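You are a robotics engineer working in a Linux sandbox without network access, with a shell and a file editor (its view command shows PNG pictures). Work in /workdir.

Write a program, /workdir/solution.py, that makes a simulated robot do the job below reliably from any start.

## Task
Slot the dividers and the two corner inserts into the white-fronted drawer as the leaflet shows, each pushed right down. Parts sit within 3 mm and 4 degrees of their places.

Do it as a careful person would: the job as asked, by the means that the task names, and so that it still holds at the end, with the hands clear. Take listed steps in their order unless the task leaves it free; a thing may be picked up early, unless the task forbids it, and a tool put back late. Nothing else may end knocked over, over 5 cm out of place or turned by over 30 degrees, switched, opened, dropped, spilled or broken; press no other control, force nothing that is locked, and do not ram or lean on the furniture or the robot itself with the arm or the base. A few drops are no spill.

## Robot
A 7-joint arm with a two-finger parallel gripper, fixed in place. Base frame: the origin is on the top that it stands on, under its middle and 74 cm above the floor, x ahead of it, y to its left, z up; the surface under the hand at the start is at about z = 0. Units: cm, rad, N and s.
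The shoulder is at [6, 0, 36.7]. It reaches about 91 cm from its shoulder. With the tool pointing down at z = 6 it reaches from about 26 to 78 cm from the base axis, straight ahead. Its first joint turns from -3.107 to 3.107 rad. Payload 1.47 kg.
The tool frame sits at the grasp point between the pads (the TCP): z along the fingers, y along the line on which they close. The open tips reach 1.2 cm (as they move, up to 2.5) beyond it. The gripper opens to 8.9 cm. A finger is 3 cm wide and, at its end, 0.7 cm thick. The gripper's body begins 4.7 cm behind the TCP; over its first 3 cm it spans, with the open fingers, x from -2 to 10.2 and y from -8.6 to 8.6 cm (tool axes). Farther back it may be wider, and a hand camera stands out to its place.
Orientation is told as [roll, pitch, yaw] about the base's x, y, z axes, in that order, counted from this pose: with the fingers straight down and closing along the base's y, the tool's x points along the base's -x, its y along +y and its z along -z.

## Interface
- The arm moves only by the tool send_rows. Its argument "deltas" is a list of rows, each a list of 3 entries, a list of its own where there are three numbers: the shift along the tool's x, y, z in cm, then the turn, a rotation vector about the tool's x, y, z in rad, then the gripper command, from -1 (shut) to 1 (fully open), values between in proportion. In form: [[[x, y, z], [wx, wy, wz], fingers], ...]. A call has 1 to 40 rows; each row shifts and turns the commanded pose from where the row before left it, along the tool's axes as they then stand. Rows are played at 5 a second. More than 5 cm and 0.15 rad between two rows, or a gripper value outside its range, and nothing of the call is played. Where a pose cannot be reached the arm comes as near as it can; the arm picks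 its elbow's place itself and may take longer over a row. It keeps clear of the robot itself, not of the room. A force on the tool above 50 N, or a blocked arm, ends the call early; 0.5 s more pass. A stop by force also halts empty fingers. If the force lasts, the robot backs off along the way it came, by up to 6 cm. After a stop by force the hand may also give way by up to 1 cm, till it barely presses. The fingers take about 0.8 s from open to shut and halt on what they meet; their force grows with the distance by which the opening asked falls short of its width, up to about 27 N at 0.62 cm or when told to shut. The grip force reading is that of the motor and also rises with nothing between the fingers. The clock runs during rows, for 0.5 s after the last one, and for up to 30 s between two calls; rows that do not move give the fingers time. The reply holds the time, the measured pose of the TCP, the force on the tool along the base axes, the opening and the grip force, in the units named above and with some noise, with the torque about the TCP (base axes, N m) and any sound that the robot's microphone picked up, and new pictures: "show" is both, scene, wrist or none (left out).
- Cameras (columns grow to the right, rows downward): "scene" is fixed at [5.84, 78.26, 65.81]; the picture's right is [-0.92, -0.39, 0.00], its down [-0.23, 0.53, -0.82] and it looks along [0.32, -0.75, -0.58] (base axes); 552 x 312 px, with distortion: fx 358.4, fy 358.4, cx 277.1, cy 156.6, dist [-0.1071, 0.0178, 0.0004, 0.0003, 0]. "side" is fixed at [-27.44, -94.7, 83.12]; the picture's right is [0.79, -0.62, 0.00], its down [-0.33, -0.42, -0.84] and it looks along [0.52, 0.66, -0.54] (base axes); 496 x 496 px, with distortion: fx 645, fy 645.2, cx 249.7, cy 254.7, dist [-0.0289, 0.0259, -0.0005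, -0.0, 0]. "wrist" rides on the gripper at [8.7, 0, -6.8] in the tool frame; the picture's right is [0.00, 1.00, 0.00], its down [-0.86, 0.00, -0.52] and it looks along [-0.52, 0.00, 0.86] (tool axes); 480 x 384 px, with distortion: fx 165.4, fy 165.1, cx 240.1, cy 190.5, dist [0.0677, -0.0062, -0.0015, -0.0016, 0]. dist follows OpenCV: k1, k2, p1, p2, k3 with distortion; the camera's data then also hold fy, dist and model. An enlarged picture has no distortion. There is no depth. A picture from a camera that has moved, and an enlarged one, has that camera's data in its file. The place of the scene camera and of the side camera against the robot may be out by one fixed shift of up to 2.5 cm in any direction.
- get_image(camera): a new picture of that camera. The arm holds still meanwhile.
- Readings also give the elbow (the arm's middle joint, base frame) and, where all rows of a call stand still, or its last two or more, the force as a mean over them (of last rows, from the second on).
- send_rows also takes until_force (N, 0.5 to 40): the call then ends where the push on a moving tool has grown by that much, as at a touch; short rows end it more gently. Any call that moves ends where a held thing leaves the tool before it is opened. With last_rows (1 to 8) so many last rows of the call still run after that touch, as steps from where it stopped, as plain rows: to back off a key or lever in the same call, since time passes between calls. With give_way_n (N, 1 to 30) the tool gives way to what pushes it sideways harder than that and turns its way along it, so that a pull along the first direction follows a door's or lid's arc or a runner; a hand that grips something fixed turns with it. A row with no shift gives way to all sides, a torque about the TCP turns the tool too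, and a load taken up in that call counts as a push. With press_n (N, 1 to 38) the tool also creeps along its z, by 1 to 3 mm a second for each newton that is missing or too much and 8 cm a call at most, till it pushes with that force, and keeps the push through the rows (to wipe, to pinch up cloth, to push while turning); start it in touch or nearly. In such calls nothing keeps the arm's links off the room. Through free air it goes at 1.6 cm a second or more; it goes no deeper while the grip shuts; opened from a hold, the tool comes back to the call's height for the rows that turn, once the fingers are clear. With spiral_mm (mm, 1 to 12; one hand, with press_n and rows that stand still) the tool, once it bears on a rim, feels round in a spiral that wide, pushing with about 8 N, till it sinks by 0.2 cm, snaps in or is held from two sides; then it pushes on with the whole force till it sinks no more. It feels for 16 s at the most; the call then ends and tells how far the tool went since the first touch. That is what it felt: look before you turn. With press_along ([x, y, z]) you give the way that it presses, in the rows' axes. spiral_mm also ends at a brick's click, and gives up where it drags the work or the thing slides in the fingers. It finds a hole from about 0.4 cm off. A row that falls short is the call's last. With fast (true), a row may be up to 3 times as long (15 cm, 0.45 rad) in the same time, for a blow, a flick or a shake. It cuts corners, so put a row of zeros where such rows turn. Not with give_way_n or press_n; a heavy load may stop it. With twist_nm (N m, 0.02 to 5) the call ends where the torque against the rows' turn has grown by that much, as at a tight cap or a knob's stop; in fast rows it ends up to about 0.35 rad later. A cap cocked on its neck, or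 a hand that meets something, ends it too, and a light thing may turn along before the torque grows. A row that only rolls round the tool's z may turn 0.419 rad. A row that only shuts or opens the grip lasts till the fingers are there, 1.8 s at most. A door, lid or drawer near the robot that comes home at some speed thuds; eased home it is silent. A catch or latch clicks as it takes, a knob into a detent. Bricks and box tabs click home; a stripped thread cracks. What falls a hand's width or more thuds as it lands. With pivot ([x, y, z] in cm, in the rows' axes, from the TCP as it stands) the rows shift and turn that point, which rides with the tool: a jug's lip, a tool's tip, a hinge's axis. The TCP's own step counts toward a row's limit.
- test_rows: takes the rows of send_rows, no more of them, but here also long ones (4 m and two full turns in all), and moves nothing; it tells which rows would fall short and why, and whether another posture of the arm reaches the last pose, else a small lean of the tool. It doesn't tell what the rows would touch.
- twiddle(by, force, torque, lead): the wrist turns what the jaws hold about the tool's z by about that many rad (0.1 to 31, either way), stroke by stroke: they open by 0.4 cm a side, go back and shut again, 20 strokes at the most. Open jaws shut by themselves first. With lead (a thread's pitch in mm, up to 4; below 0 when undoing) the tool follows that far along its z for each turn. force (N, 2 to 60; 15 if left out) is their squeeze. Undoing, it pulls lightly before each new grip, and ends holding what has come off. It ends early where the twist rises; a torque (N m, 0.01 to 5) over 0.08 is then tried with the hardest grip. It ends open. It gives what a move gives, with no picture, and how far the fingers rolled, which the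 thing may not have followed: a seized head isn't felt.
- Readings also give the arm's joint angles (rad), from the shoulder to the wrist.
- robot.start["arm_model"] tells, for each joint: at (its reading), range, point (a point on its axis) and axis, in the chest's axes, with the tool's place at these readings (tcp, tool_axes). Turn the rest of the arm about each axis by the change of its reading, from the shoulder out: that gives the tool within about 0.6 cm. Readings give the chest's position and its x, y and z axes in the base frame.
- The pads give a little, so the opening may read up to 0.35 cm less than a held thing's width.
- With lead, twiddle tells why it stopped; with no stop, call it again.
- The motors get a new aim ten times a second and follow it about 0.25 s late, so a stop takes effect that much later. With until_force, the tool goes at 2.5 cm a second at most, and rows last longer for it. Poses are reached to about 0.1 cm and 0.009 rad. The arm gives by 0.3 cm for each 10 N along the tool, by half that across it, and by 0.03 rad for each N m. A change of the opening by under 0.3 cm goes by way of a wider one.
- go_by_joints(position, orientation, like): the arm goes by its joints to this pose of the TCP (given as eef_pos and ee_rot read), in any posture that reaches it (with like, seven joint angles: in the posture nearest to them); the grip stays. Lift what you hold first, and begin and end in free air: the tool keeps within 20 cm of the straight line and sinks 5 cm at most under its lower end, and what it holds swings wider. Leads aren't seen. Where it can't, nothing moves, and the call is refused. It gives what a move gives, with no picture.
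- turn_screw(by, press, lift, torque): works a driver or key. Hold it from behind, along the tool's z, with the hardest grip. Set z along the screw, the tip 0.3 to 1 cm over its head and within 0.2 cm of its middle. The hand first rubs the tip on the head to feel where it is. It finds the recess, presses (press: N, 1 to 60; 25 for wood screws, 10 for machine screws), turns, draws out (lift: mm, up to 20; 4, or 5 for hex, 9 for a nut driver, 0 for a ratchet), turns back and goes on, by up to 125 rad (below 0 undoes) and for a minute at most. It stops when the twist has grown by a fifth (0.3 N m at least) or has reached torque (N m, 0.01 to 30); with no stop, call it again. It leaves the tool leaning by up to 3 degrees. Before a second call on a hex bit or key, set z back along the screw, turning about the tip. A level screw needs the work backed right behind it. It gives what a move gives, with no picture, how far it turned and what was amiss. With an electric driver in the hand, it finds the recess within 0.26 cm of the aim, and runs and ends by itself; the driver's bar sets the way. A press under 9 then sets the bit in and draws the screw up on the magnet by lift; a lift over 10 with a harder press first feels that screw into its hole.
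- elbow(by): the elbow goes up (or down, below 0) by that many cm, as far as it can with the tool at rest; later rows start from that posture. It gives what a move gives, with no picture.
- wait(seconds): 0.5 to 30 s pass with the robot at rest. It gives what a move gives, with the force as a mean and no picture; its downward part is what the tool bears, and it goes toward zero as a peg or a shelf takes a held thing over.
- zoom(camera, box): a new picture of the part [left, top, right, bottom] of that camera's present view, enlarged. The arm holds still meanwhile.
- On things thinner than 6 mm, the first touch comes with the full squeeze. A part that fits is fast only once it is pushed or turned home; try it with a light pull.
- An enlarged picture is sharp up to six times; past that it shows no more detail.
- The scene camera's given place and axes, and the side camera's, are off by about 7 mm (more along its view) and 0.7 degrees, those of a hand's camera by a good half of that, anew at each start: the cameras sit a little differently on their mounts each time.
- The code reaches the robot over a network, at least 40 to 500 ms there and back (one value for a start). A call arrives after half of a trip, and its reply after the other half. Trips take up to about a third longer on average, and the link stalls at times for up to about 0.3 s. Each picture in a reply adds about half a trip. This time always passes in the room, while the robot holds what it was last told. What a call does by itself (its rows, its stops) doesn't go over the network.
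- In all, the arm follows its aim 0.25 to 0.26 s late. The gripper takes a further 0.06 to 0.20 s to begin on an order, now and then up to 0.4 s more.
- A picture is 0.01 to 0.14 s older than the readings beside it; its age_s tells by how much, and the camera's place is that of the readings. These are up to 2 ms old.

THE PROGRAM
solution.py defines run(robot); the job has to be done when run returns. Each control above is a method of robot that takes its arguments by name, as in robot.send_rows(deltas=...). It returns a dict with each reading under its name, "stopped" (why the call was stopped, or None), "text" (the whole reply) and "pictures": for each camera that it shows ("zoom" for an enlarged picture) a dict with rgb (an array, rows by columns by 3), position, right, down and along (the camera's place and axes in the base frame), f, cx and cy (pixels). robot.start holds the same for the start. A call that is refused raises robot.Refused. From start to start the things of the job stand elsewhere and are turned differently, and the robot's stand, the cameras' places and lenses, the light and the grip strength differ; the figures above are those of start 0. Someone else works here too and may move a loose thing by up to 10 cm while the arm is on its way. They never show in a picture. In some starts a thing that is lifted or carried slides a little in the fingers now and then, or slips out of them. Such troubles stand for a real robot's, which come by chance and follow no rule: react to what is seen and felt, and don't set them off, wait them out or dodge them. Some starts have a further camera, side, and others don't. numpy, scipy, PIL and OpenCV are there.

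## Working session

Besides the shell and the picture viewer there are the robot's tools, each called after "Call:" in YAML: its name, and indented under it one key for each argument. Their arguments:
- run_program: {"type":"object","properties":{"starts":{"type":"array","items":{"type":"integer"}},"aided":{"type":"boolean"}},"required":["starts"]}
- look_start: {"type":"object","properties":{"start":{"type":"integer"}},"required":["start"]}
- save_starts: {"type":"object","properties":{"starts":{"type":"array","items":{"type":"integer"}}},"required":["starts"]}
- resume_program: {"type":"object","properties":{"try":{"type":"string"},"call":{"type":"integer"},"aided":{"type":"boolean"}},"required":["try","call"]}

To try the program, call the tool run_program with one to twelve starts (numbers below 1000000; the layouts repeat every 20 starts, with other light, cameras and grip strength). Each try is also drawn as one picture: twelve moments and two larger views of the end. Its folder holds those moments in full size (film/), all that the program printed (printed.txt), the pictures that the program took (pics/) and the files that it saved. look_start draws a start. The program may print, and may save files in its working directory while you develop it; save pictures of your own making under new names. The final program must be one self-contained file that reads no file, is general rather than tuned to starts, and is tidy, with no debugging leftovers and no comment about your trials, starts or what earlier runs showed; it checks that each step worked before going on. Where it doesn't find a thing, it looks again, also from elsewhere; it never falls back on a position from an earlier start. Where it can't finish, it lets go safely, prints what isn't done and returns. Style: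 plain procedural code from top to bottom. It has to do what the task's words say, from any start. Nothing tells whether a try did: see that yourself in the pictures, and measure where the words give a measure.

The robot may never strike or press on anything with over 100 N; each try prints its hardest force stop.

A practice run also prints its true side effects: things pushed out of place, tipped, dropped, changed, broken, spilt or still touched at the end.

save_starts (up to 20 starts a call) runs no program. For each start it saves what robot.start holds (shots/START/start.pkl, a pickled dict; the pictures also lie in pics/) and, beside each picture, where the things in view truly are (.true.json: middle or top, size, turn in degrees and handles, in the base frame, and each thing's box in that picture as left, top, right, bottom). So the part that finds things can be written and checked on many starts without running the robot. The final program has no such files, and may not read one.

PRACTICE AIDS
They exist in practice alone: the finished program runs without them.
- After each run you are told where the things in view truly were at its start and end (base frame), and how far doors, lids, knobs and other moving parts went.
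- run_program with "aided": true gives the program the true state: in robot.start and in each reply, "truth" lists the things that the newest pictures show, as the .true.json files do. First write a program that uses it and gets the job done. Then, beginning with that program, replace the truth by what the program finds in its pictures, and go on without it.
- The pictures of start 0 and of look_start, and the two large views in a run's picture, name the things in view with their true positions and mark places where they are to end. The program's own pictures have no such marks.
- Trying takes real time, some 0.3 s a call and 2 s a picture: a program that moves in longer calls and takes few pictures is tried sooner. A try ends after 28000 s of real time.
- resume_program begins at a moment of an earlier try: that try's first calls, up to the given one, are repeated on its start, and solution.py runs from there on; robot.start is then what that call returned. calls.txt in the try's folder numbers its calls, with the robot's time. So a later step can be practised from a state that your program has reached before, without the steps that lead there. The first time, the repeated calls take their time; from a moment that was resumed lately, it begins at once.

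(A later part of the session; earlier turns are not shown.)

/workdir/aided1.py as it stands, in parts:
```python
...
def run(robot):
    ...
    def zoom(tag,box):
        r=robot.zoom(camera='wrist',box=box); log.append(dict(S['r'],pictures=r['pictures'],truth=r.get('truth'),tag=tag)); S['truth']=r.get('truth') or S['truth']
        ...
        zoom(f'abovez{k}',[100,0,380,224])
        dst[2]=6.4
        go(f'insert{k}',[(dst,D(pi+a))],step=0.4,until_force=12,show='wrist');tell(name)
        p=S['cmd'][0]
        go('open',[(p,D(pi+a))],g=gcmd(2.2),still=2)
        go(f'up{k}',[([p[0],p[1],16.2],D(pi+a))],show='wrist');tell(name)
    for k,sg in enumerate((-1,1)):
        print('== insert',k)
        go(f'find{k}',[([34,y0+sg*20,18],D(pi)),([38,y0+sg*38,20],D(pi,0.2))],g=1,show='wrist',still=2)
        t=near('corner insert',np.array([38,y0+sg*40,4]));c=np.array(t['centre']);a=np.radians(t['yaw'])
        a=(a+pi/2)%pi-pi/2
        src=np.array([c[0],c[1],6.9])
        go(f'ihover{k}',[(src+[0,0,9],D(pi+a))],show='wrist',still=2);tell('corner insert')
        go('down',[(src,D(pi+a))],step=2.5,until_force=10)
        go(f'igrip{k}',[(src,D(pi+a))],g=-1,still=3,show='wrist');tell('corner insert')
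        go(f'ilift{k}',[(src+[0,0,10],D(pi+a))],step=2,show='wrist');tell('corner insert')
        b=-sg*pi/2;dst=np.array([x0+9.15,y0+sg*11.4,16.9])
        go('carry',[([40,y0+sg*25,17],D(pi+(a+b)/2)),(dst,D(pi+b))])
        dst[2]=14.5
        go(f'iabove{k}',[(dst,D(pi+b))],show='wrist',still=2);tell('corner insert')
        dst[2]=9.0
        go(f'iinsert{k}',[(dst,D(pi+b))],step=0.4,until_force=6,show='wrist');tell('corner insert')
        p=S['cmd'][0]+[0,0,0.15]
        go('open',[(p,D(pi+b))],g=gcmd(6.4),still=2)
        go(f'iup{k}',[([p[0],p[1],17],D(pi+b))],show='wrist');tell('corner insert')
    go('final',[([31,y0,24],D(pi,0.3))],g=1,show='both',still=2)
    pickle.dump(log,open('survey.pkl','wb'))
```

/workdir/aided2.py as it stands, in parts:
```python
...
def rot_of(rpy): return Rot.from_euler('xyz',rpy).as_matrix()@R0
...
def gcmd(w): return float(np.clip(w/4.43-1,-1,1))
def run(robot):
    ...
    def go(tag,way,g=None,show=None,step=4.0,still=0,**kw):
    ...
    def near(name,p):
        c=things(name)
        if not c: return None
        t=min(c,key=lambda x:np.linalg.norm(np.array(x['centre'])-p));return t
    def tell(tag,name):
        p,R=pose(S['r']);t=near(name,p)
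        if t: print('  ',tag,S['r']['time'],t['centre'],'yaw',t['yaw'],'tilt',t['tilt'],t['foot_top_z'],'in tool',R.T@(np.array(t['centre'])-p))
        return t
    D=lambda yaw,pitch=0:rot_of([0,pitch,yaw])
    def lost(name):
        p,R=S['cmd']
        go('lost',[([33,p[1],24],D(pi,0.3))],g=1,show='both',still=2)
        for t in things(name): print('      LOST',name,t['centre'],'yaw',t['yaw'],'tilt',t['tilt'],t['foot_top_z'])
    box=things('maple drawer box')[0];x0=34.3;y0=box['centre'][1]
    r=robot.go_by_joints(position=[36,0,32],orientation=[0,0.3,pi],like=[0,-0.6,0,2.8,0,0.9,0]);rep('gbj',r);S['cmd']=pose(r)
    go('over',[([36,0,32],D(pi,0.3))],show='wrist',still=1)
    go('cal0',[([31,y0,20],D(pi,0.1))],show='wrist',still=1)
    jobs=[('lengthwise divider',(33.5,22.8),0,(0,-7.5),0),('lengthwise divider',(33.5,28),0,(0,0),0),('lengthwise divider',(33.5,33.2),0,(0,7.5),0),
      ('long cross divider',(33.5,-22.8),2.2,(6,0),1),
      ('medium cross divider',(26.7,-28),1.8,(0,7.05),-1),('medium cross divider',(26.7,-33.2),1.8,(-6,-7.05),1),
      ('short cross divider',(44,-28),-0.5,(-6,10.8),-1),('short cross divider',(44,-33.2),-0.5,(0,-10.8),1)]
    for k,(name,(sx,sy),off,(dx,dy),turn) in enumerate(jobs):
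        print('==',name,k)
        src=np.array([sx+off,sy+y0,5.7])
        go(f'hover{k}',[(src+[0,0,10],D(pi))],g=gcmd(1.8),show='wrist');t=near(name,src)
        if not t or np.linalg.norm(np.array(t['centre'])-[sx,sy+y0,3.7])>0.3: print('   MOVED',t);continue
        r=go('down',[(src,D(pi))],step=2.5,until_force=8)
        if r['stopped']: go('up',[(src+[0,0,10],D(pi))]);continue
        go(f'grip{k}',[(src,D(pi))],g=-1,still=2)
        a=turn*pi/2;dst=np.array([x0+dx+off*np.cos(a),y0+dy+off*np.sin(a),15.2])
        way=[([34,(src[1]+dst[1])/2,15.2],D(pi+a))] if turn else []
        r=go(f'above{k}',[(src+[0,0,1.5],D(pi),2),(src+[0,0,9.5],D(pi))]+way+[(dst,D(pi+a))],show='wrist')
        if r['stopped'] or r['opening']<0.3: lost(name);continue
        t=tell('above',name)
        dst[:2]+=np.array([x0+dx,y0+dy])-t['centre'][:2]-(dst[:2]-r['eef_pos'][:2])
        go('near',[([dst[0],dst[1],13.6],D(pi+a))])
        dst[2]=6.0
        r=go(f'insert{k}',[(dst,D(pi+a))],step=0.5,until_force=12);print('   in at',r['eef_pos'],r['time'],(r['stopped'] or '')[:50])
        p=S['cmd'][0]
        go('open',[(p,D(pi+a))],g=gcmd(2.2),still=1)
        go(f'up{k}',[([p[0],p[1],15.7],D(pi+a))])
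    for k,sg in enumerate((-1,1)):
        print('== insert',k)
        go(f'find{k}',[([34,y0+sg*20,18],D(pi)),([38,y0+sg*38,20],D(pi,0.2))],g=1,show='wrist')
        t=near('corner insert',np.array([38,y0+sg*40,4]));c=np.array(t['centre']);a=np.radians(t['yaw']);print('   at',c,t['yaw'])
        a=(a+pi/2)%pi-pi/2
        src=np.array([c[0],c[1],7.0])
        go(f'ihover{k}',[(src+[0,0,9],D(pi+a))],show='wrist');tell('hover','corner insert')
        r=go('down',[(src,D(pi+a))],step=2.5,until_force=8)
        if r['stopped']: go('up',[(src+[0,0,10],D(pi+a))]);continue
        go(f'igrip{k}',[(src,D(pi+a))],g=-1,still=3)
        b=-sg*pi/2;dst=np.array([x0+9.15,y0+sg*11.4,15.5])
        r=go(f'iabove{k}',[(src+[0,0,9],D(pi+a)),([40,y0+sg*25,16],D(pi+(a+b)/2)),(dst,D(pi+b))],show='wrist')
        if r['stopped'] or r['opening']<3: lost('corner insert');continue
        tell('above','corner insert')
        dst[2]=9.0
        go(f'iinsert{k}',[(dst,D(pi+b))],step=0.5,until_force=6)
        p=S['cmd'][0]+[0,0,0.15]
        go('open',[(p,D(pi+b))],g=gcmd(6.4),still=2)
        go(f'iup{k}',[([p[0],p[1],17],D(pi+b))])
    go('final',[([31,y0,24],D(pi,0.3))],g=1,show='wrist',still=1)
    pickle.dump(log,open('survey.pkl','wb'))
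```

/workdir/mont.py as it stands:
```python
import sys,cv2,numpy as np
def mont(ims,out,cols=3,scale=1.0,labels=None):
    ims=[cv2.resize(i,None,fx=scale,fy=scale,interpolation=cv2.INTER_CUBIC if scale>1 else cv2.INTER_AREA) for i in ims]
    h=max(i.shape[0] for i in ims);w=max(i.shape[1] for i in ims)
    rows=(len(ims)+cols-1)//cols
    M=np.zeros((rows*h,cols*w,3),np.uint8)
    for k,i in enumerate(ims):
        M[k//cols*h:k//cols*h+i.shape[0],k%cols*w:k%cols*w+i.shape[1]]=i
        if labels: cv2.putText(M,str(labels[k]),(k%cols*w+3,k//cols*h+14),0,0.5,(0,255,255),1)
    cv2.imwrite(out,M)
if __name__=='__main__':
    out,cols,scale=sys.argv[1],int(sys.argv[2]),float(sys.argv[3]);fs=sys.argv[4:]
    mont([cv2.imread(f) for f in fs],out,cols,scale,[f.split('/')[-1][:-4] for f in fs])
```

Call:
run_program:
  starts: [1,2,3,4,5,6]
  aided: true

```text
start 1: the program ran to its end; ended at 255 s after 84 calls; force stops 0; side effects: none; picture: runs/006_start1/film.png
truly, at the start (base frame, cm): lengthwise divider middle [33.5, 4.8, 3.7], turned 0.0 degrees; lengthwise divider middle [33.5, 10.0, 3.7], turned 0.0 degrees; lengthwise divider middle [33.5, 15.2, 3.7], turned 0.0 degrees; long cross divider middle [33.5, -40.8, 3.7], turned 0.0 degrees; medium cross divider middle [26.7, -46.0, 3.7], turned 0.0 degrees; medium cross divider middle [26.7, -51.2, 3.7], turned 0.0 degrees; short cross divider middle [44.0, -46.0, 3.7], turned 0.0 degrees; short cross divider middle [44.0, -51.2, 3.7], turned 0.0 degrees; corner insert middle [47.0, 21.6, 4.0], turned -124.0 degrees; corner insert middle [35.6, -60.6, 4.0], turned 99.0 degrees; maple drawer box middle [33.5, -18.0, 5.0], turned -90.0 degrees; drawer job board middle [33.5,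 -18.0, 1.0], turned -90.0 degrees; drawer leaflet middle [61.8, -18.0, 13.3], turned -90.0 degrees
truly, at the end (base frame, cm): lengthwise divider middle [34.3, -25.5, 4.5], turned 0.0 degrees; lengthwise divider middle [34.3, -18.1, 4.5], turned 0.0 degrees; lengthwise divider middle [34.3, -10.5, 4.5], turned 0.0 degrees; long cross divider middle [40.3, -18.0, 4.5], turned 90.0 degrees; medium cross divider middle [34.3, -11.0, 4.5], turned -90.0 degrees; medium cross divider middle [28.3, -25.0, 4.5], turned 90.0 degrees; short cross divider middle [28.3, -7.2, 4.5], turned -90.0 degrees; short cross divider middle [34.2, -28.7, 4.5], turned 90.0 degrees; corner insert middle [43.3, -6.5, 4.8], turned 91.0 degrees; corner insert middle [43.3, -29.2, 4.8], turned -90.0 degrees; maple drawer box middle [33.5, -18.0, 5.0], turned -90.0 degrees; drawer job board middle [33.5, -18.0, 1.0], turned -90.0 degrees; drawer leaflet middle [61.8, -18.0, 13.3], turned -90.0 degrees
== lengthwise divider 0
   above 20.3 [34.4, -25.7, 13.3] yaw 0.0 tilt 0 [10.5, 16.0] in tool [0.02 0.03 1.76]
   in at [34.4, -25.45, 6.24] 25.9 
== lengthwise divider 1
   above 43.9 [34.3, -18.1, 12.9] yaw 0.0 tilt 0 [10.1, 15.6] in tool [ 0.11 -0.05  2.08]
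   in at [34.33, -18.04, 6.54] 49.6 stopped in row 16: the force on the tool changed b
== lengthwise divider 2
   above 66.9 [34.2, -10.1, 13.3] yaw 0.0 tilt 0 [10.6, 16.1] in tool [ 0.05 -0.04  2.15]
   in at [34.48, -10.56, 6.49] 73.2 stopped in row 16: the force on the tool changed b
== long cross divider 3
   above 91.4 [40.4, -18.4, 13.0] yaw 90.0 tilt 0 [10.2, 15.8] in tool [-2.2   0.03  2.09]
   in at [40.28, -15.75, 6.55] 97.2 stopped in row 16: the force on the tool changed b
== medium cross divider 4
   above 116.3 [34.5, -10.8, 12.8] yaw -90.0 tilt 0 [10.0, 15.6] in tool [-1.82 -0.05  2.  ]
   in at [34.33, -12.81, 6.45] 121.8 
== medium cross divider 5
   above 139.9 [28.2, -25.1, 13.2] yaw 90.0 tilt 0 [10.4, 16.0] in tool [-1.78 -0.04  2.08]
   in at [28.4, -23.28, 6.5] 145.7 stopped in row 16: the force on the tool changed b
== short cross divider 6
   above 163.7 [28.0, -7.3, 13.1] yaw -90.0 tilt 0 [10.3, 15.8] in tool [0.32 0.02 2.04]
   in at [28.25, -6.84, 6.48] 169.3 stopped in row 16: the force on the tool changed b
== short cross divider 7
   above 187.8 [34.2, -29.0, 13.4] yaw 90.0 tilt 0 [10.6, 16.1] in tool [ 0.56 -0.04  2.05]
   in at [34.24, -29.23, 6.54] 193.6 stopped in row 16: the force on the tool changed b
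== insert 0
   at [ 35.6 -60.6   4. ] 99.0
   hover 204.4 [35.6, -60.6, 4.0] yaw 99.0 tilt 0 [0.9, 7.1] in tool [-0.16  0.07 12.06]
   above 217.3 [43.4, -29.3, 12.4] yaw -90.0 tilt 0 [9.3, 15.5] in tool [ 0.06 -0.01  3.05]
== insert 1
   at [47.  21.6  4. ] -124.0
   hover 231.1 [47.0, 21.6, 4.0] yaw -124.0 tilt 0 [0.9, 7.1] in tool [-0.2   0.02 11.95]
   above 244.3 [43.4, -6.5, 12.4] yaw 90.0 tilt 1 [9.3, 15.6] in tool [0.03 0.03 3.05]

start 2: the program ran to its end; ended at 234 s after 84 calls; force stops 0; side effects: none; picture: runs/006_start2/film.png
truly, at the start (base frame, cm): lengthwise divider middle [33.5, 24.8, 3.7], turned 0.0 degrees; lengthwise divider middle [33.5, 30.0, 3.7], turned 0.0 degrees; lengthwise divider middle [33.5, 35.2, 3.7], turned 0.0 degrees; long cross divider middle [33.5, -20.8, 3.7], turned 0.0 degrees; medium cross divider middle [26.7, -26.0, 3.7], turned 0.0 degrees; medium cross divider middle [26.7, -31.2, 3.7], turned 0.0 degrees; short cross divider middle [44.0, -26.0, 3.7], turned 0.0 degrees; short cross divider middle [44.0, -31.2, 3.7], turned 0.0 degrees; corner insert middle [38.5, 42.2, 4.0], turned 0.0 degrees; corner insert middle [41.2, -40.4, 4.0], turned -92.0 degrees; drawer leaflet middle [61.8, 0.4, 13.3], turned -90.0 degrees; maple drawer box middle [33.4, 2.0, 5.0], turned -90.0 degrees; drawer job board middle [33.5, 2.0, 1.0], turned -90.0 degrees
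truly, at the end (base frame, cm): lengthwise divider middle [34.4, -5.5, 4.5], turned 0.0 degrees; lengthwise divider middle [34.3, 2.0, 4.5], turned 0.0 degrees; lengthwise divider middle [34.3, 9.5, 4.5], turned 0.0 degrees; long cross divider middle [40.3, 2.0, 4.5], turned 90.0 degrees; medium cross divider middle [34.3, 9.0, 4.5], turned -90.0 degrees; medium cross divider middle [28.4, -5.1, 4.5], turned 90.0 degrees; short cross divider middle [28.3, 12.8, 4.5], turned -90.0 degrees; short cross divider middle [34.4, -8.8, 4.5], turned 90.0 degrees; corner insert middle [43.4, 13.5, 4.8], turned -90.0 degrees; corner insert middle [43.4, -9.3, 4.8], turned -90.0 degrees; maple drawer box middle [33.5, 2.0, 5.0], turned -90.0 degrees; drawer job board middle [33.5, 2.0, 1.0], turned -90.0 degrees; drawer leaflet middle [61.8, 0.4, 13.3], turned -90.0 degrees
== lengthwise divider 0
   above 19.6 [34.1, -5.6, 13.1] yaw 0.0 tilt 0 [10.3, 15.8] in tool [-0.09 -0.01  2.04]
   in at [34.49, -5.46, 6.47] 24.8 stopped in row 16: the force on the tool changed b
== lengthwise divider 1
   above 41.2 [34.2, 1.9, 13.2] yaw 0.0 tilt 0 [10.4, 15.9] in tool [0.01 0.03 2.  ]
   in at [34.39, 2.01, 6.44] 46.4 stopped in row 16: the force on the tool changed b
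== lengthwise divider 2
   above 60.9 [34.1, 9.5, 13.1] yaw 0.0 tilt 0 [10.3, 15.8] in tool [-0.02 -0.05  2.07]
   in at [34.23, 9.56, 6.51] 66.3 stopped in row 16: the force on the tool changed b
== long cross divider 3
   above 83.5 [40.3, 2.0, 13.1] yaw 90.0 tilt 0 [10.3, 15.9] in tool [-2.17 -0.    1.98]
   in at [40.35, 4.17, 6.43] 89.6 stopped in row 16: the force on the tool changed b
== medium cross divider 4
   above 107.7 [34.3, 8.9, 13.2] yaw -90.0 tilt 0 [10.4, 16.0] in tool [-1.71 -0.01  2.02]
   in at [34.25, 7.25, 6.45] 113.1 stopped in row 16: the force on the tool changed b
== medium cross divider 5
   above 130.7 [28.2, -5.1, 13.1] yaw 90.0 tilt 0 [10.3, 15.8] in tool [-1.81 -0.04  2.  ]
   in at [28.34, -3.31, 6.4] 136.0 stopped in row 16: the force on the tool changed b
== short cross divider 6
   above 153.6 [28.5, 12.9, 13.1] yaw -90.0 tilt 0 [10.3, 15.8] in tool [0.52 0.03 2.  ]
   in at [28.33, 13.29, 6.42] 158.9 stopped in row 16: the force on the tool changed b
== short cross divider 7
   above 175.6 [34.1, -8.9, 13.0] yaw 90.0 tilt 0 [10.2, 15.8] in tool [ 0.4  -0.07  2.11]
   in at [34.38, -9.2, 6.54] 180.8 stopped in row 16: the force on the tool changed b
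== insert 0
   at [ 41.2 -40.4   4. ] -92.0
   hover 191.1 [41.2, -40.4, 4.0] yaw -92.0 tilt 0 [0.9, 7.1] in tool [-0.18  0.01 12.02]
   above 201.5 [43.3, -9.4, 12.5] yaw -90.0 tilt 0 [9.3, 15.6] in tool [ 0.08 -0.01  3.  ]
== insert 1
   at [38.5 42.2  4. ] 0.0
   hover 213.5 [38.5, 42.2, 4.0] yaw 0.0 tilt 0 [0.9, 7.1] in tool [-0.04 -0.   12.14]
   above 224.7 [43.5, 13.3, 12.3] yaw -90.0 tilt 0 [9.2, 15.4] in tool [-0.   -0.02  3.03]

start 3: the program ran to its end; ended at 225 s after 84 calls; force stops 0; side effects: none; picture: runs/006_start3/film.png
truly, at the start (base frame, cm): lengthwise divider middle [33.5, 9.8, 3.7], turned 0.0 degrees; lengthwise divider middle [33.5, 15.0, 3.7], turned 0.0 degrees; lengthwise divider middle [33.5, 20.2, 3.7], turned 0.0 degrees; long cross divider middle [33.5, -35.8, 3.7], turned 0.0 degrees; medium cross divider middle [26.7, -41.0, 3.7], turned 0.0 degrees; medium cross divider middle [26.7, -46.2, 3.7], turned 0.0 degrees; short cross divider middle [44.0, -41.0, 3.7], turned 0.0 degrees; short cross divider middle [44.0, -46.2, 3.7], turned 0.0 degrees; corner insert middle [38.3, 25.6, 4.0], turned 160.0 degrees; corner insert middle [41.2, -53.1, 4.0], turned -178.0 degrees; drawer leaflet middle [61.8, -13.0, 13.3], turned -90.0 degrees; maple drawer box middle [33.4, -13.0, 5.0], turned -90.0 degrees; drawer job board middle [33.5, -13.0, 1.0], turned -90.0 degrees
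truly, at the end (base frame, cm): lengthwise divider middle [34.3, -20.5, 4.5], turned 0.0 degrees; lengthwise divider middle [34.3, -13.0, 4.5], turned 0.0 degrees; lengthwise divider middle [34.3, -5.5, 4.5], turned 0.0 degrees; long cross divider middle [40.3, -13.0, 4.5], turned 90.0 degrees; medium cross divider middle [34.3, -6.0, 4.5], turned -90.0 degrees; medium cross divider middle [28.3, -20.0, 4.5], turned 90.0 degrees; short cross divider middle [28.3, -2.2, 4.5], turned -90.0 degrees; short cross divider middle [34.2, -23.9, 4.5], turned 90.0 degrees; corner insert middle [43.5, -1.6, 4.8], turned 90.0 degrees; corner insert middle [43.5, -24.5, 4.8], turned -90.0 degrees; maple drawer box middle [33.5, -13.0, 5.0], turned -90.0 degrees; drawer job board middle [33.5, -13.0, 1.0], turned -90.0 degrees; drawer leaflet middle [61.8, -13.0, 13.3], turned -90.0 degrees
== lengthwise divider 0
   above 19.2 [34.4, -20.5, 13.5] yaw 0.0 tilt 0 [10.7, 16.3] in tool [ 0.06 -0.03  2.03]
   in at [34.32, -20.54, 6.48] 24.1 stopped in row 15: the force on the tool changed b
== lengthwise divider 1
   above 41.2 [34.4, -12.9, 13.2] yaw 0.0 tilt 0 [10.5, 16.0] in tool [ 0.07 -0.04  2.03]
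   in at [34.4, -13.02, 6.43] 46.3 stopped in row 16: the force on the tool changed b
== lengthwise divider 2
   above 61.7 [34.2, -5.3, 13.2] yaw 0.0 tilt 0 [10.4, 15.9] in tool [-0.04 -0.02  1.95]
   in at [34.47, -5.52, 6.4] 67.7 stopped in row 16: the force on the tool changed b
== long cross divider 3
   above 83.4 [40.4, -12.9, 13.2] yaw 90.0 tilt 0 [10.4, 15.9] in tool [-2.21 -0.04  1.99]
   in at [40.31, -10.85, 6.52] 88.3 stopped in row 15: the force on the tool changed b
== medium cross divider 4
   above 105.0 [34.0, -5.8, 13.1] yaw -90.0 tilt 0 [10.4, 15.9] in tool [-1.83  0.03  2.03]
   in at [34.42, -7.79, 6.4] 110.3 stopped in row 16: the force on the tool changed b
== medium cross divider 5
   above 126.5 [28.4, -19.9, 13.1] yaw 90.0 tilt 1 [10.3, 15.9] in tool [-1.86  0.02  1.94]
   in at [28.31, -18.14, 6.39] 131.7 stopped in row 16: the force on the tool changed b
== short cross divider 6
   above 148.3 [28.2, -2.3, 13.4] yaw -89.0 tilt 0 [10.6, 16.2] in tool [0.35 0.02 1.87]
   in at [28.3, -1.78, 6.3] 153.4 stopped in row 16: the force on the tool changed b
== short cross divider 7
   above 170.1 [34.6, -23.7, 13.0] yaw 90.0 tilt 0 [10.3, 15.8] in tool [0.44 0.02 2.07]
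   in at [34.26, -24.35, 6.47] 175.2 stopped in row 16: the force on the tool changed b
== insert 0
   at [ 41.2 -53.1   4. ] -178.0
   hover 183.2 [41.2, -53.1, 4.0] yaw -178.0 tilt 0 [0.9, 7.1] in tool [-0.22 -0.14 12.  ]
   above 193.4 [43.3, -24.3, 12.3] yaw -90.0 tilt 1 [9.2, 15.5] in tool [0.04 0.04 3.05]
== insert 1
   at [38.3 25.6  4. ] 160.0
   hover 205.5 [38.3, 25.6, 4.0] yaw 160.0 tilt 0 [0.9, 7.1] in tool [ 0.03 -0.08 11.96]
   above 216.0 [43.4, -1.6, 12.6] yaw 90.0 tilt 0 [9.4, 15.7] in tool [-0.02  0.01  2.95]

start 4: the program ran to its end; ended at 225 s after 84 calls; force stops 0; side effects: none; picture: runs/006_start4/film.png
truly, at the start (base frame, cm): lengthwise divider middle [33.5, 19.8, 3.7], turned 0.0 degrees; lengthwise divider middle [33.5, 25.0, 3.7], turned 0.0 degrees; lengthwise divider middle [33.5, 30.2, 3.7], turned 0.0 degrees; long cross divider middle [33.5, -25.8, 3.7], turned 0.0 degrees; medium cross divider middle [26.7, -31.0, 3.7], turned 0.0 degrees; medium cross divider middle [26.7, -36.2, 3.7], turned 0.0 degrees; short cross divider middle [44.0, -31.0, 3.7], turned 0.0 degrees; short cross divider middle [44.0, -36.2, 3.7], turned 0.0 degrees; corner insert middle [38.5, 37.2, 4.0], turned 0.0 degrees; corner insert middle [38.5, -43.2, 4.0], turned 0.0 degrees; maple drawer box middle [33.5, -3.0, 5.0], turned -90.0 degrees; drawer leaflet middle [61.8, -3.0, 13.3], turned -90.0 degrees; drawer job board middle [33.5, -3.0, 1.0], turned -90.0 degrees
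truly, at the end (base frame, cm): lengthwise divider middle [34.3, -10.5, 4.5], turned 0.0 degrees; lengthwise divider middle [34.3, -3.0, 4.5], turned 0.0 degrees; lengthwise divider middle [34.3, 4.5, 4.5], turned 0.0 degrees; long cross divider middle [40.3, -3.0, 4.5], turned 90.0 degrees; medium cross divider middle [34.3, 4.0, 4.5], turned -90.0 degrees; medium cross divider middle [28.3, -10.1, 4.5], turned 90.0 degrees; short cross divider middle [28.3, 7.8, 4.5], turned -90.0 degrees; short cross divider middle [34.3, -13.8, 4.5], turned 90.0 degrees; corner insert middle [43.5, 8.5, 4.8], turned -91.0 degrees; corner insert middle [43.6, -14.4, 4.8], turned 90.0 degrees; maple drawer box middle [33.5, -3.0, 5.0], turned -90.0 degrees; drawer job board middle [33.5, -3.0, 1.0], turned -90.0 degrees; drawer leaflet middle [61.8, -3.0, 13.3], turned -90.0 degrees
== lengthwise divider 0
   above 19.8 [34.4, -10.3, 12.9] yaw 0.0 tilt 0 [10.1, 15.8] in tool [ 0.04 -0.03  2.1 ]
   in at [34.32, -10.49, 6.54] 25.7 stopped in row 16: the force on the tool changed b
== lengthwise divider 1
   above 41.6 [34.2, -3.1, 13.3] yaw 0.0 tilt 0 [10.6, 16.1] in tool [-0.03  0.04  2.18]
   in at [34.52, -2.94, 6.52] 46.6 stopped in row 16: the force on the tool changed b
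== lengthwise divider 2
   above 60.3 [34.4, 4.5, 13.1] yaw 0.0 tilt 0 [10.4, 15.9] in tool [ 0.03 -0.    1.94]
   in at [34.17, 4.46, 6.37] 65.4 stopped in row 16: the force on the tool changed b
== long cross divider 3
   above 81.6 [40.1, -3.3, 13.1] yaw 90.0 tilt 0 [10.3, 15.8] in tool [-2.26 -0.04  2.06]
   in at [40.33, -0.68, 6.52] 86.7 stopped in row 16: the force on the tool changed b
== medium cross divider 4
   above 104.6 [34.4, 3.9, 13.3] yaw -90.0 tilt 0 [10.6, 16.1] in tool [-1.67 -0.03  2.04]
   in at [34.39, 2.43, 6.45] 109.7 stopped in row 16: the force on the tool changed b
== medium cross divider 5
   above 126.0 [28.0, -10.2, 13.1] yaw 90.0 tilt 0 [10.3, 15.9] in tool [-1.73  0.01  2.05]
   in at [28.34, -8.35, 6.47] 131.1 stopped in row 16: the force on the tool changed b
== short cross divider 6
   above 147.6 [28.3, 7.8, 12.9] yaw -90.0 tilt 0 [10.1, 15.7] in tool [0.63 0.02 2.12]
   in at [28.28, 8.42, 6.53] 152.7 stopped in row 16: the force on the tool changed b
== short cross divider 7
   above 169.2 [34.2, -13.8, 13.1] yaw 90.0 tilt 0 [10.4, 15.9] in tool [0.44 0.02 2.  ]
   in at [34.38, -14.26, 6.42] 174.3 stopped in row 16: the force on the tool changed b
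== insert 0
   at [ 38.5 -43.2   4. ] 0.0
   hover 183.2 [38.5, -43.2, 4.0] yaw 0.0 tilt 0 [0.9, 7.1] in tool [-0.02 -0.02 12.  ]
   above 194.1 [43.4, -14.4, 12.3] yaw 90.0 tilt 0 [9.2, 15.4] in tool [0.01 0.06 3.09]
== insert 1
   at [38.5 37.2  4. ] 0.0
   hover 205.5 [38.5, 37.2, 4.0] yaw 0.0 tilt 0 [0.9, 7.1] in tool [-0.06 -0.06 12.15]
   above 215.7 [43.5, 8.4, 12.3] yaw -90.0 tilt 1 [9.1, 15.4] in tool [ 0.   -0.    2.98]

start 5: the program ran to its end; ended at 219 s after 84 calls; force stops 0; side effects: none; picture: runs/006_start5/film.png
truly, at the start (base frame, cm): lengthwise divider middle [33.5, 4.8, 3.7], turned 0.0 degrees; lengthwise divider middle [33.5, 10.0, 3.7], turned 0.0 degrees; lengthwise divider middle [33.5, 15.2, 3.7], turned 0.0 degrees; long cross divider middle [33.5, -40.8, 3.7], turned 0.0 degrees; medium cross divider middle [26.7, -46.0, 3.7], turned 0.0 degrees; medium cross divider middle [26.7, -51.2, 3.7], turned 0.0 degrees; short cross divider middle [44.0, -46.0, 3.7], turned 0.0 degrees; short cross divider middle [44.0, -51.2, 3.7], turned 0.0 degrees; corner insert middle [40.6, 21.3, 4.0], turned 71.0 degrees; corner insert middle [39.6, -60.2, 4.0], turned -42.0 degrees; drawer leaflet middle [62.2, -17.9, 13.3], turned -91.0 degrees; maple drawer box middle [33.5, -18.0, 5.0], turned -90.0 degrees; drawer job board middle [33.5, -18.0, 1.0], turned -90.0 degrees
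truly, at the end (base frame, cm): lengthwise divider middle [33.6, -29.1, 4.5], turned -5.0 degrees; lengthwise divider middle [34.5, -18.1, 4.5], turned 11.0 degrees; lengthwise divider middle [35.1, -14.1, 4.5], turned -5.0 degrees; long cross divider middle [40.0, -22.2, 8.7], turned 86.0 degrees; medium cross divider middle [37.3, -14.9, 7.7], turned -94.0 degrees; medium cross divider middle [27.7, -28.0, 7.4], turned 84.0 degrees; short cross divider middle [30.3, -11.1, 7.8], turned -64.0 degrees; short cross divider middle [33.2, -32.4, 7.0], turned 88.0 degrees; corner insert middle [44.4, -1.4, 4.2], turned -97.0 degrees; corner insert middle [42.7, -33.6, 4.8], turned 85.0 degrees; maple drawer box middle [33.6, -21.5, 5.0], turned -95.0 degrees; drawer job board middle [33.5, -18.1, 1.0], turned -90.0 degrees; drawer leaflet middle [62.2, -17.9, 13.3], turned -91.0 degrees
== lengthwise divider 0
   above 18.8 [34.2, -25.4, 13.0] yaw 0.0 tilt 0 [10.2, 15.7] in tool [ 0.06 -0.01  2.06]
   in at [34.33, -25.52, 6.51] 24.1 stopped in row 16: the force on the tool changed b
== lengthwise divider 1
   above 39.9 [34.1, -17.7, 13.0] yaw 0.0 tilt 0 [10.3, 15.8] in tool [-0.03 -0.04  2.08]
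   in at [34.35, -18.15, 10.24] 44.5 stopped in row 9: the force on the tool changed by
== lengthwise divider 2
   above 60.1 [34.4, -10.6, 13.1] yaw 0.0 tilt 0 [10.4, 15.9] in tool [-0.11  0.05  2.11]
   in at [34.46, -10.46, 6.54] 65.3 stopped in row 16: the force on the tool changed b
== long cross divider 3
   above 81.4 [39.8, -17.9, 12.7] yaw 90.0 tilt 7 [8.1, 17.4] in tool [-2.15  0.03  2.26]
   in at [40.64, -15.42, 12.11] 84.6 stopped in row 6: the force on the tool changed by
== medium cross divider 4
   above 101.6 [34.1, -10.7, 13.1] yaw -90.0 tilt 0 [10.3, 15.8] in tool [-1.83  0.01  2.02]
   in at [34.6, -13.04, 12.1] 104.7 stopped in row 5: the force on the tool changed by
== medium cross divider 5
   above 120.9 [28.5, -24.8, 13.1] yaw 89.0 tilt 0 [10.3, 15.9] in tool [-1.64  0.02  2.07]
   in at [28.37, -23.48, 11.75] 124.0 stopped in row 6: the force on the tool changed by
== short cross divider 6
   above 140.8 [28.4, -7.0, 13.2] yaw -90.0 tilt 0 [10.5, 16.0] in tool [ 0.49 -0.03  2.08]
   in at [28.27, -6.73, 11.63] 144.1 stopped in row 7: the force on the tool changed by
== short cross divider 7
   above 160.3 [34.3, -28.6, 13.0] yaw 90.0 tilt 0 [10.3, 15.8] in tool [0.52 0.01 2.03]
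   in at [34.6, -29.25, 8.84] 164.7 stopped in row 12: the force on the tool changed b
== insert 0
   at [ 39.6 -60.2   4. ] -42.0
   hover 174.2 [39.6, -60.2, 4.0] yaw -42.0 tilt 0 [0.9, 7.1] in tool [-0.1  -0.09 12.24]
   above 186.8 [43.6, -29.4, 12.4] yaw 90.0 tilt 1 [9.2, 15.5] in tool [0.04 0.04 3.04]
== insert 1
   at [40.6 21.3  4. ] 71.0
   hover 198.9 [40.6, 21.3, 4.0] yaw 71.0 tilt 0 [0.9, 7.1] in tool [ 0.21  0.19 12.26]
   above 211.8 [43.7, -6.0, 13.0] yaw -90.0 tilt 0 [9.9, 16.1] in tool [0.01 0.02 3.01]

start 6: the program ran to its end; ended at 227 s after 84 calls; force stops 0; side effects: none; picture: runs/006_start6/film.png
truly, at the start (base frame, cm): lengthwise divider middle [33.5, 14.8, 3.7], turned 0.0 degrees; lengthwise divider middle [33.5, 20.0, 3.7], turned 0.0 degrees; lengthwise divider middle [33.5, 25.2, 3.7], turned 0.0 degrees; long cross divider middle [33.5, -30.8, 3.7], turned 0.0 degrees; medium cross divider middle [26.7, -36.0, 3.7], turned 0.0 degrees; medium cross divider middle [26.7, -41.2, 3.7], turned 0.0 degrees; short cross divider middle [44.0, -36.0, 3.7], turned 0.0 degrees; short cross divider middle [44.0, -41.2, 3.7], turned 0.0 degrees; corner insert middle [46.5, 32.4, 4.0], turned -146.0 degrees; corner insert middle [41.4, -47.3, 4.0], turned 78.0 degrees; maple drawer box middle [33.5, -8.0, 5.0], turned -90.0 degrees; drawer job board middle [33.5, -8.0, 1.0], turned -90.0 degrees; drawer leaflet middle [61.8, -8.0, 13.3], turned -90.0 degrees
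truly, at the end (base frame, cm): lengthwise divider middle [34.3, -15.5, 4.5], turned 0.0 degrees; lengthwise divider middle [34.3, -8.0, 4.5], turned 0.0 degrees; lengthwise divider middle [34.3, -0.5, 4.5], turned 0.0 degrees; long cross divider middle [40.3, -8.0, 4.5], turned 90.0 degrees; medium cross divider middle [34.3, -1.0, 4.5], turned -90.0 degrees; medium cross divider middle [28.3, -15.0, 4.5], turned 90.0 degrees; short cross divider middle [28.3, 2.8, 4.5], turned -90.0 degrees; short cross divider middle [34.3, -18.8, 4.5], turned 90.0 degrees; corner insert middle [43.3, 3.3, 4.8], turned 90.0 degrees; corner insert middle [43.3, -19.4, 4.8], turned 90.0 degrees; maple drawer box middle [33.5, -8.0, 5.0], turned -90.0 degrees; drawer job board middle [33.5, -8.0, 1.0], turned -90.0 degrees; drawer leaflet middle [61.8, -8.0, 13.3], turned -90.0 degrees
== lengthwise divider 0
   above 19.3 [34.5, -15.7, 13.0] yaw 0.0 tilt 0 [10.2, 15.7] in tool [ 0.06 -0.02  2.03]
   in at [34.14, -15.52, 6.51] 24.4 stopped in row 16: the force on the tool changed b
== lengthwise divider 1
   above 40.5 [34.3, -7.8, 12.9] yaw 0.0 tilt 0 [10.2, 15.7] in tool [-0.02 -0.01  2.13]
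   in at [34.39, -8.02, 6.51] 46.2 stopped in row 16: the force on the tool changed b
== lengthwise divider 2
   above 59.8 [34.3, -0.3, 13.2] yaw 0.0 tilt 0 [10.4, 15.9] in tool [ 0.03 -0.02  2.04]
   in at [34.38, -0.54, 6.5] 64.7 stopped in row 15: the force on the tool changed b
== long cross divider 3
   above 81.6 [40.0, -8.0, 13.2] yaw 90.0 tilt 0 [10.3, 16.0] in tool [-2.15  0.02  1.91]
   in at [40.32, -5.98, 6.42] 87.5 stopped in row 16: the force on the tool changed b
== medium cross divider 4
   above 104.3 [34.1, -0.9, 13.2] yaw -89.0 tilt 0 [10.4, 16.0] in tool [-1.8  -0.02  2.02]
   in at [34.3, -2.83, 6.41] 109.4 stopped in row 16: the force on the tool changed b
== medium cross divider 5
   above 125.4 [28.3, -15.2, 13.0] yaw 90.0 tilt 0 [10.2, 15.7] in tool [-1.78 -0.01  2.08]
   in at [28.4, -13.17, 6.54] 130.4 stopped in row 16: the force on the tool changed b
== short cross divider 6
   above 146.7 [28.2, 2.8, 13.2] yaw -90.0 tilt 0 [10.5, 16.0] in tool [ 0.49 -0.05  2.02]
   in at [28.36, 3.36, 6.42] 151.6 stopped in row 16: the force on the tool changed b
== short cross divider 7
   above 169.5 [34.4, -18.8, 13.1] yaw 90.0 tilt 0 [10.3, 15.8] in tool [ 0.6  -0.02  1.99]
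   in at [34.25, -19.42, 6.45] 174.5 stopped in row 16: the force on the tool changed b
== insert 0
   at [ 41.4 -47.3   4. ] 78.0
   hover 184.6 [41.4, -47.3, 4.0] yaw 78.0 tilt 0 [0.9, 7.1] in tool [-0.01  0.   12.01]
   above 194.9 [43.5, -19.4, 12.4] yaw 90.0 tilt 0 [9.3, 15.5] in tool [0.09 0.04 3.04]
== insert 1
   at [46.5 32.4  4. ] -146.0
   hover 206.5 [46.5, 32.4, 4.0] yaw -146.0 tilt 0 [0.9, 7.1] in tool [-0.06 -0.35 12.13]
   above 217.3 [43.2, 3.4, 12.6] yaw 90.0 tilt 0 [9.5, 15.8] in tool [ 0.05 -0.07  3.02]
```

```bash
cd /workdir; ls runs
```

```text
002_start0
003_start0
004_start0
005_start0
006_start1
006_start2
006_start3
006_start4
006_start5
006_start6
```

```bash
cd /workdir; cat > tl.py <<'EOF'
import pickle,sys,numpy as np
for d in sys.argv[1:]:
    log=pickle.load(open(d+'/survey.pkl','rb'));last={}
    print(d)
    for r in log:
        t=r.get('truth') or [];t=t['things'] if isinstance(t,dict) else t
        for x in t:
            if x['name'] in('maple drawer box','drawer leaflet','drawer job board'):
                v=np.r_[x['centre'],x['yaw']/5]
                if x['name'] in last and np.abs(v-last[x['name']]).max()>0.15: print('  ',r['tag'],r['time'],x['name'],x['centre'],x['yaw'])
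                last[x['name']]=v
EOF
python tl.py runs/006_*; python mont.py v/a.png 3 1 $(ls runs/006_start5/pics/*wrist.png | sed -n '5,13p')
```

```text
runs/006_start1
runs/006_start2
runs/006_start3
runs/006_start4
runs/006_start5
   above3 81.4 maple drawer box [33.8, -17.8, 5.0] -90.0
   hover4 90.1 maple drawer box [34.1, -17.8, 5.0] -91.0
   iabove1 211.8 maple drawer box [33.6, -21.5, 5.0] -95.0
runs/006_start6
```

View /workdir/v/a.png

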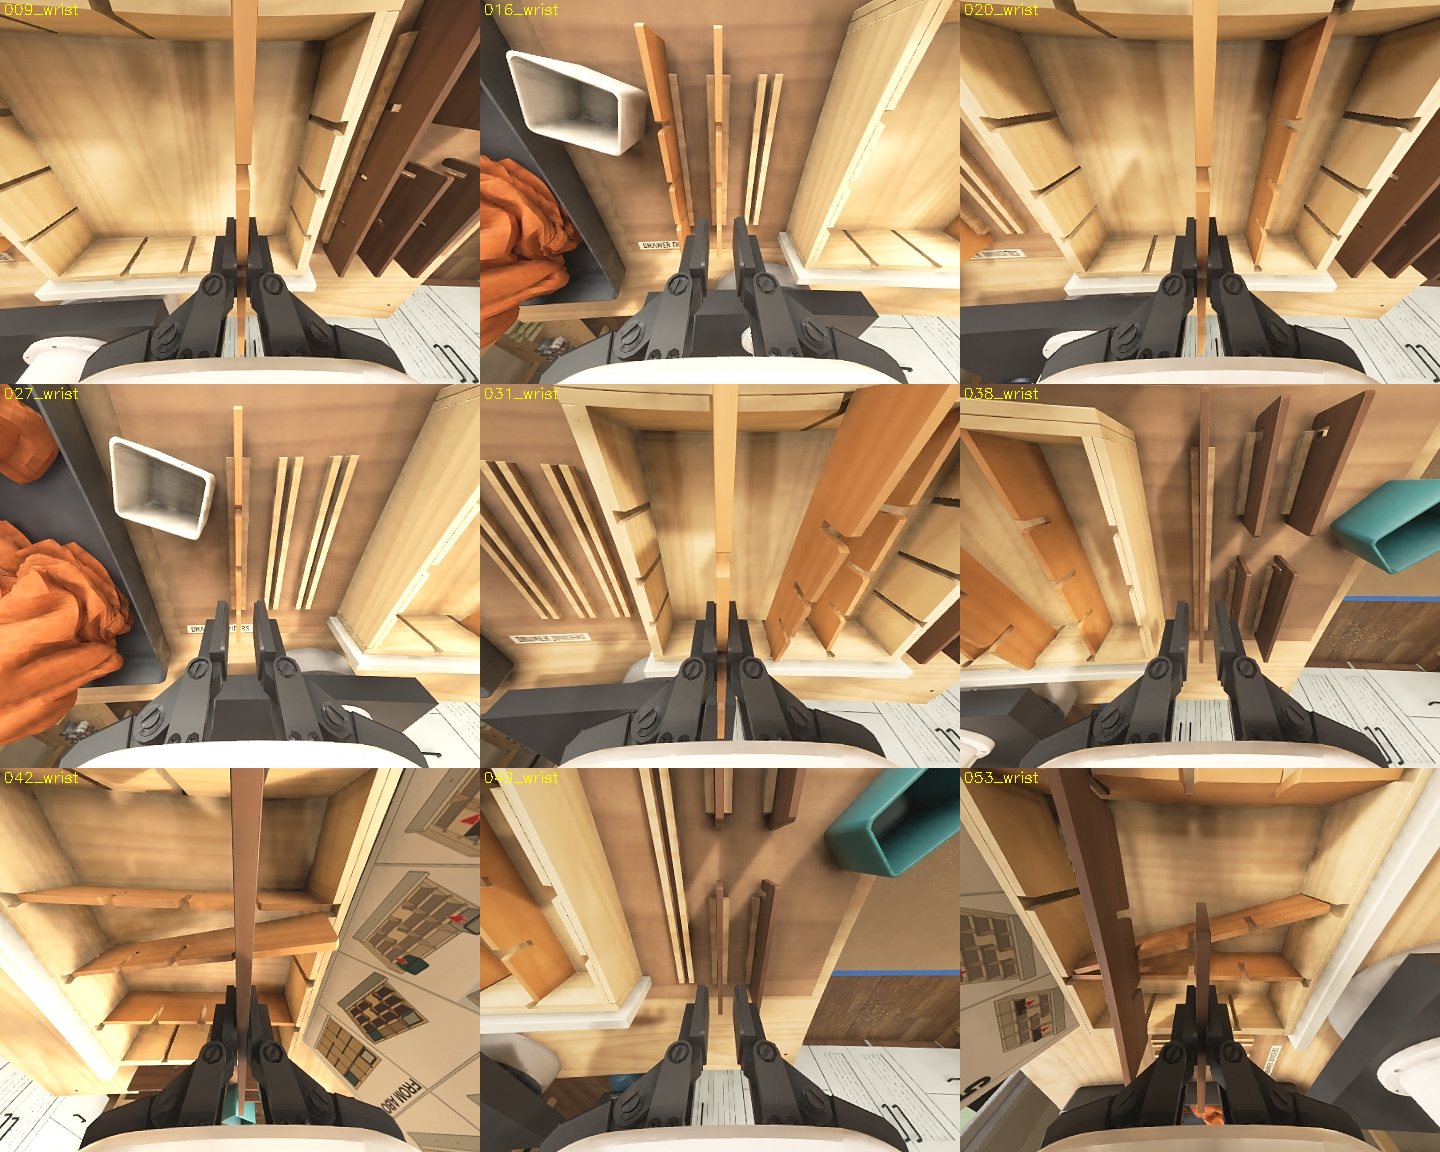

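```bash
cd /workdir; python - <<'EOF'
s=open('aided2.py').read()
s=s.replace("""    go('cal0',[([31,y0,20],D(pi,0.1))],show='wrist',still=1)
""","""    go('leaf',[([38,y0-12,24],D(pi,0.75))],show='wrist',still=2)
    r=robot.zoom(camera='wrist',box=[120,0,360,192]); log.append(dict(S['r'],pictures=r['pictures'],tag='leafz'))
    go('cal0',[([31,y0,19],D(pi,0.2))],show='wrist',still=2)
    go('cal1',[([34,y0+1,19],rot_of([0,0.35,1.5*pi]))],show='wrist',still=2)
    go('cal2',[([34,y0,19],D(pi,0.0)),([34,y0-5,18],rot_of([0,0.0,0.5*pi]))],show='wrist',still=2)
    go('back',[([34,y0,18],D(pi))])
""")
s=s.replace("g=gcmd(1.8),show='wrist');t=near","g=gcmd(1.8),show='wrist',still=2);t=near")
s=s.replace("way+[(dst,D(pi+a))],show='wrist')","way+[(dst,D(pi+a))],show='wrist',still=2)")
s=s.replace("(dst,D(pi+b))],show='wrist')","(dst,D(pi+b))],show='wrist',still=2)")
s=s.replace("D(pi,0.2))],g=1,show='wrist')","D(pi,0.2))],g=1,show='wrist',still=2)")
s=s.replace("D(pi+a))],show='wrist');tell('hover','corner insert')","D(pi+a))],show='wrist',still=2);t=near('corner insert',c)\n        if np.linalg.norm(t['centre']-c)>0.3: print('   MOVED',t)")
s=s.replace("        print('==',name,k)\n","").replace("        print('== insert',k)\n","").replace(";print('   at',c,t['yaw'])","")
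s=s.replace("""        if t: print('  ',tag""","""        q=R.T@(np.array(t['centre'])-p)
        if t['tilt']>0 or abs(q[2]-(3 if 'insert' in name else 2))>0.17: print('  ',tag""")
s=s.replace("tell('above',name)","tell(f'above{k}',name)").replace("tell('above','corner insert')","tell(f'iabove{k}','corner insert')")
s=s.replace(";print('   in at',r['eef_pos'],r['time'],(r['stopped'] or '')[:50])","\n        if abs(r['eef_pos'][2]-6.45)>0.25: print('   in at',k,r['eef_pos'],r['time'])")
s=s.replace("""        go(f'up{k}',[([p[0],p[1],15.7],D(pi+a))])""","""        go(f'up{k}',[([p[0],p[1],15.7],D(pi+a))],**(dict(show='wrist',still=2) if k in (2,3,5,7) else {}))""")
open('solution.py','w').write(s);open('aided3.py','w').write(s)
EOF
```

```text
(no output)
```

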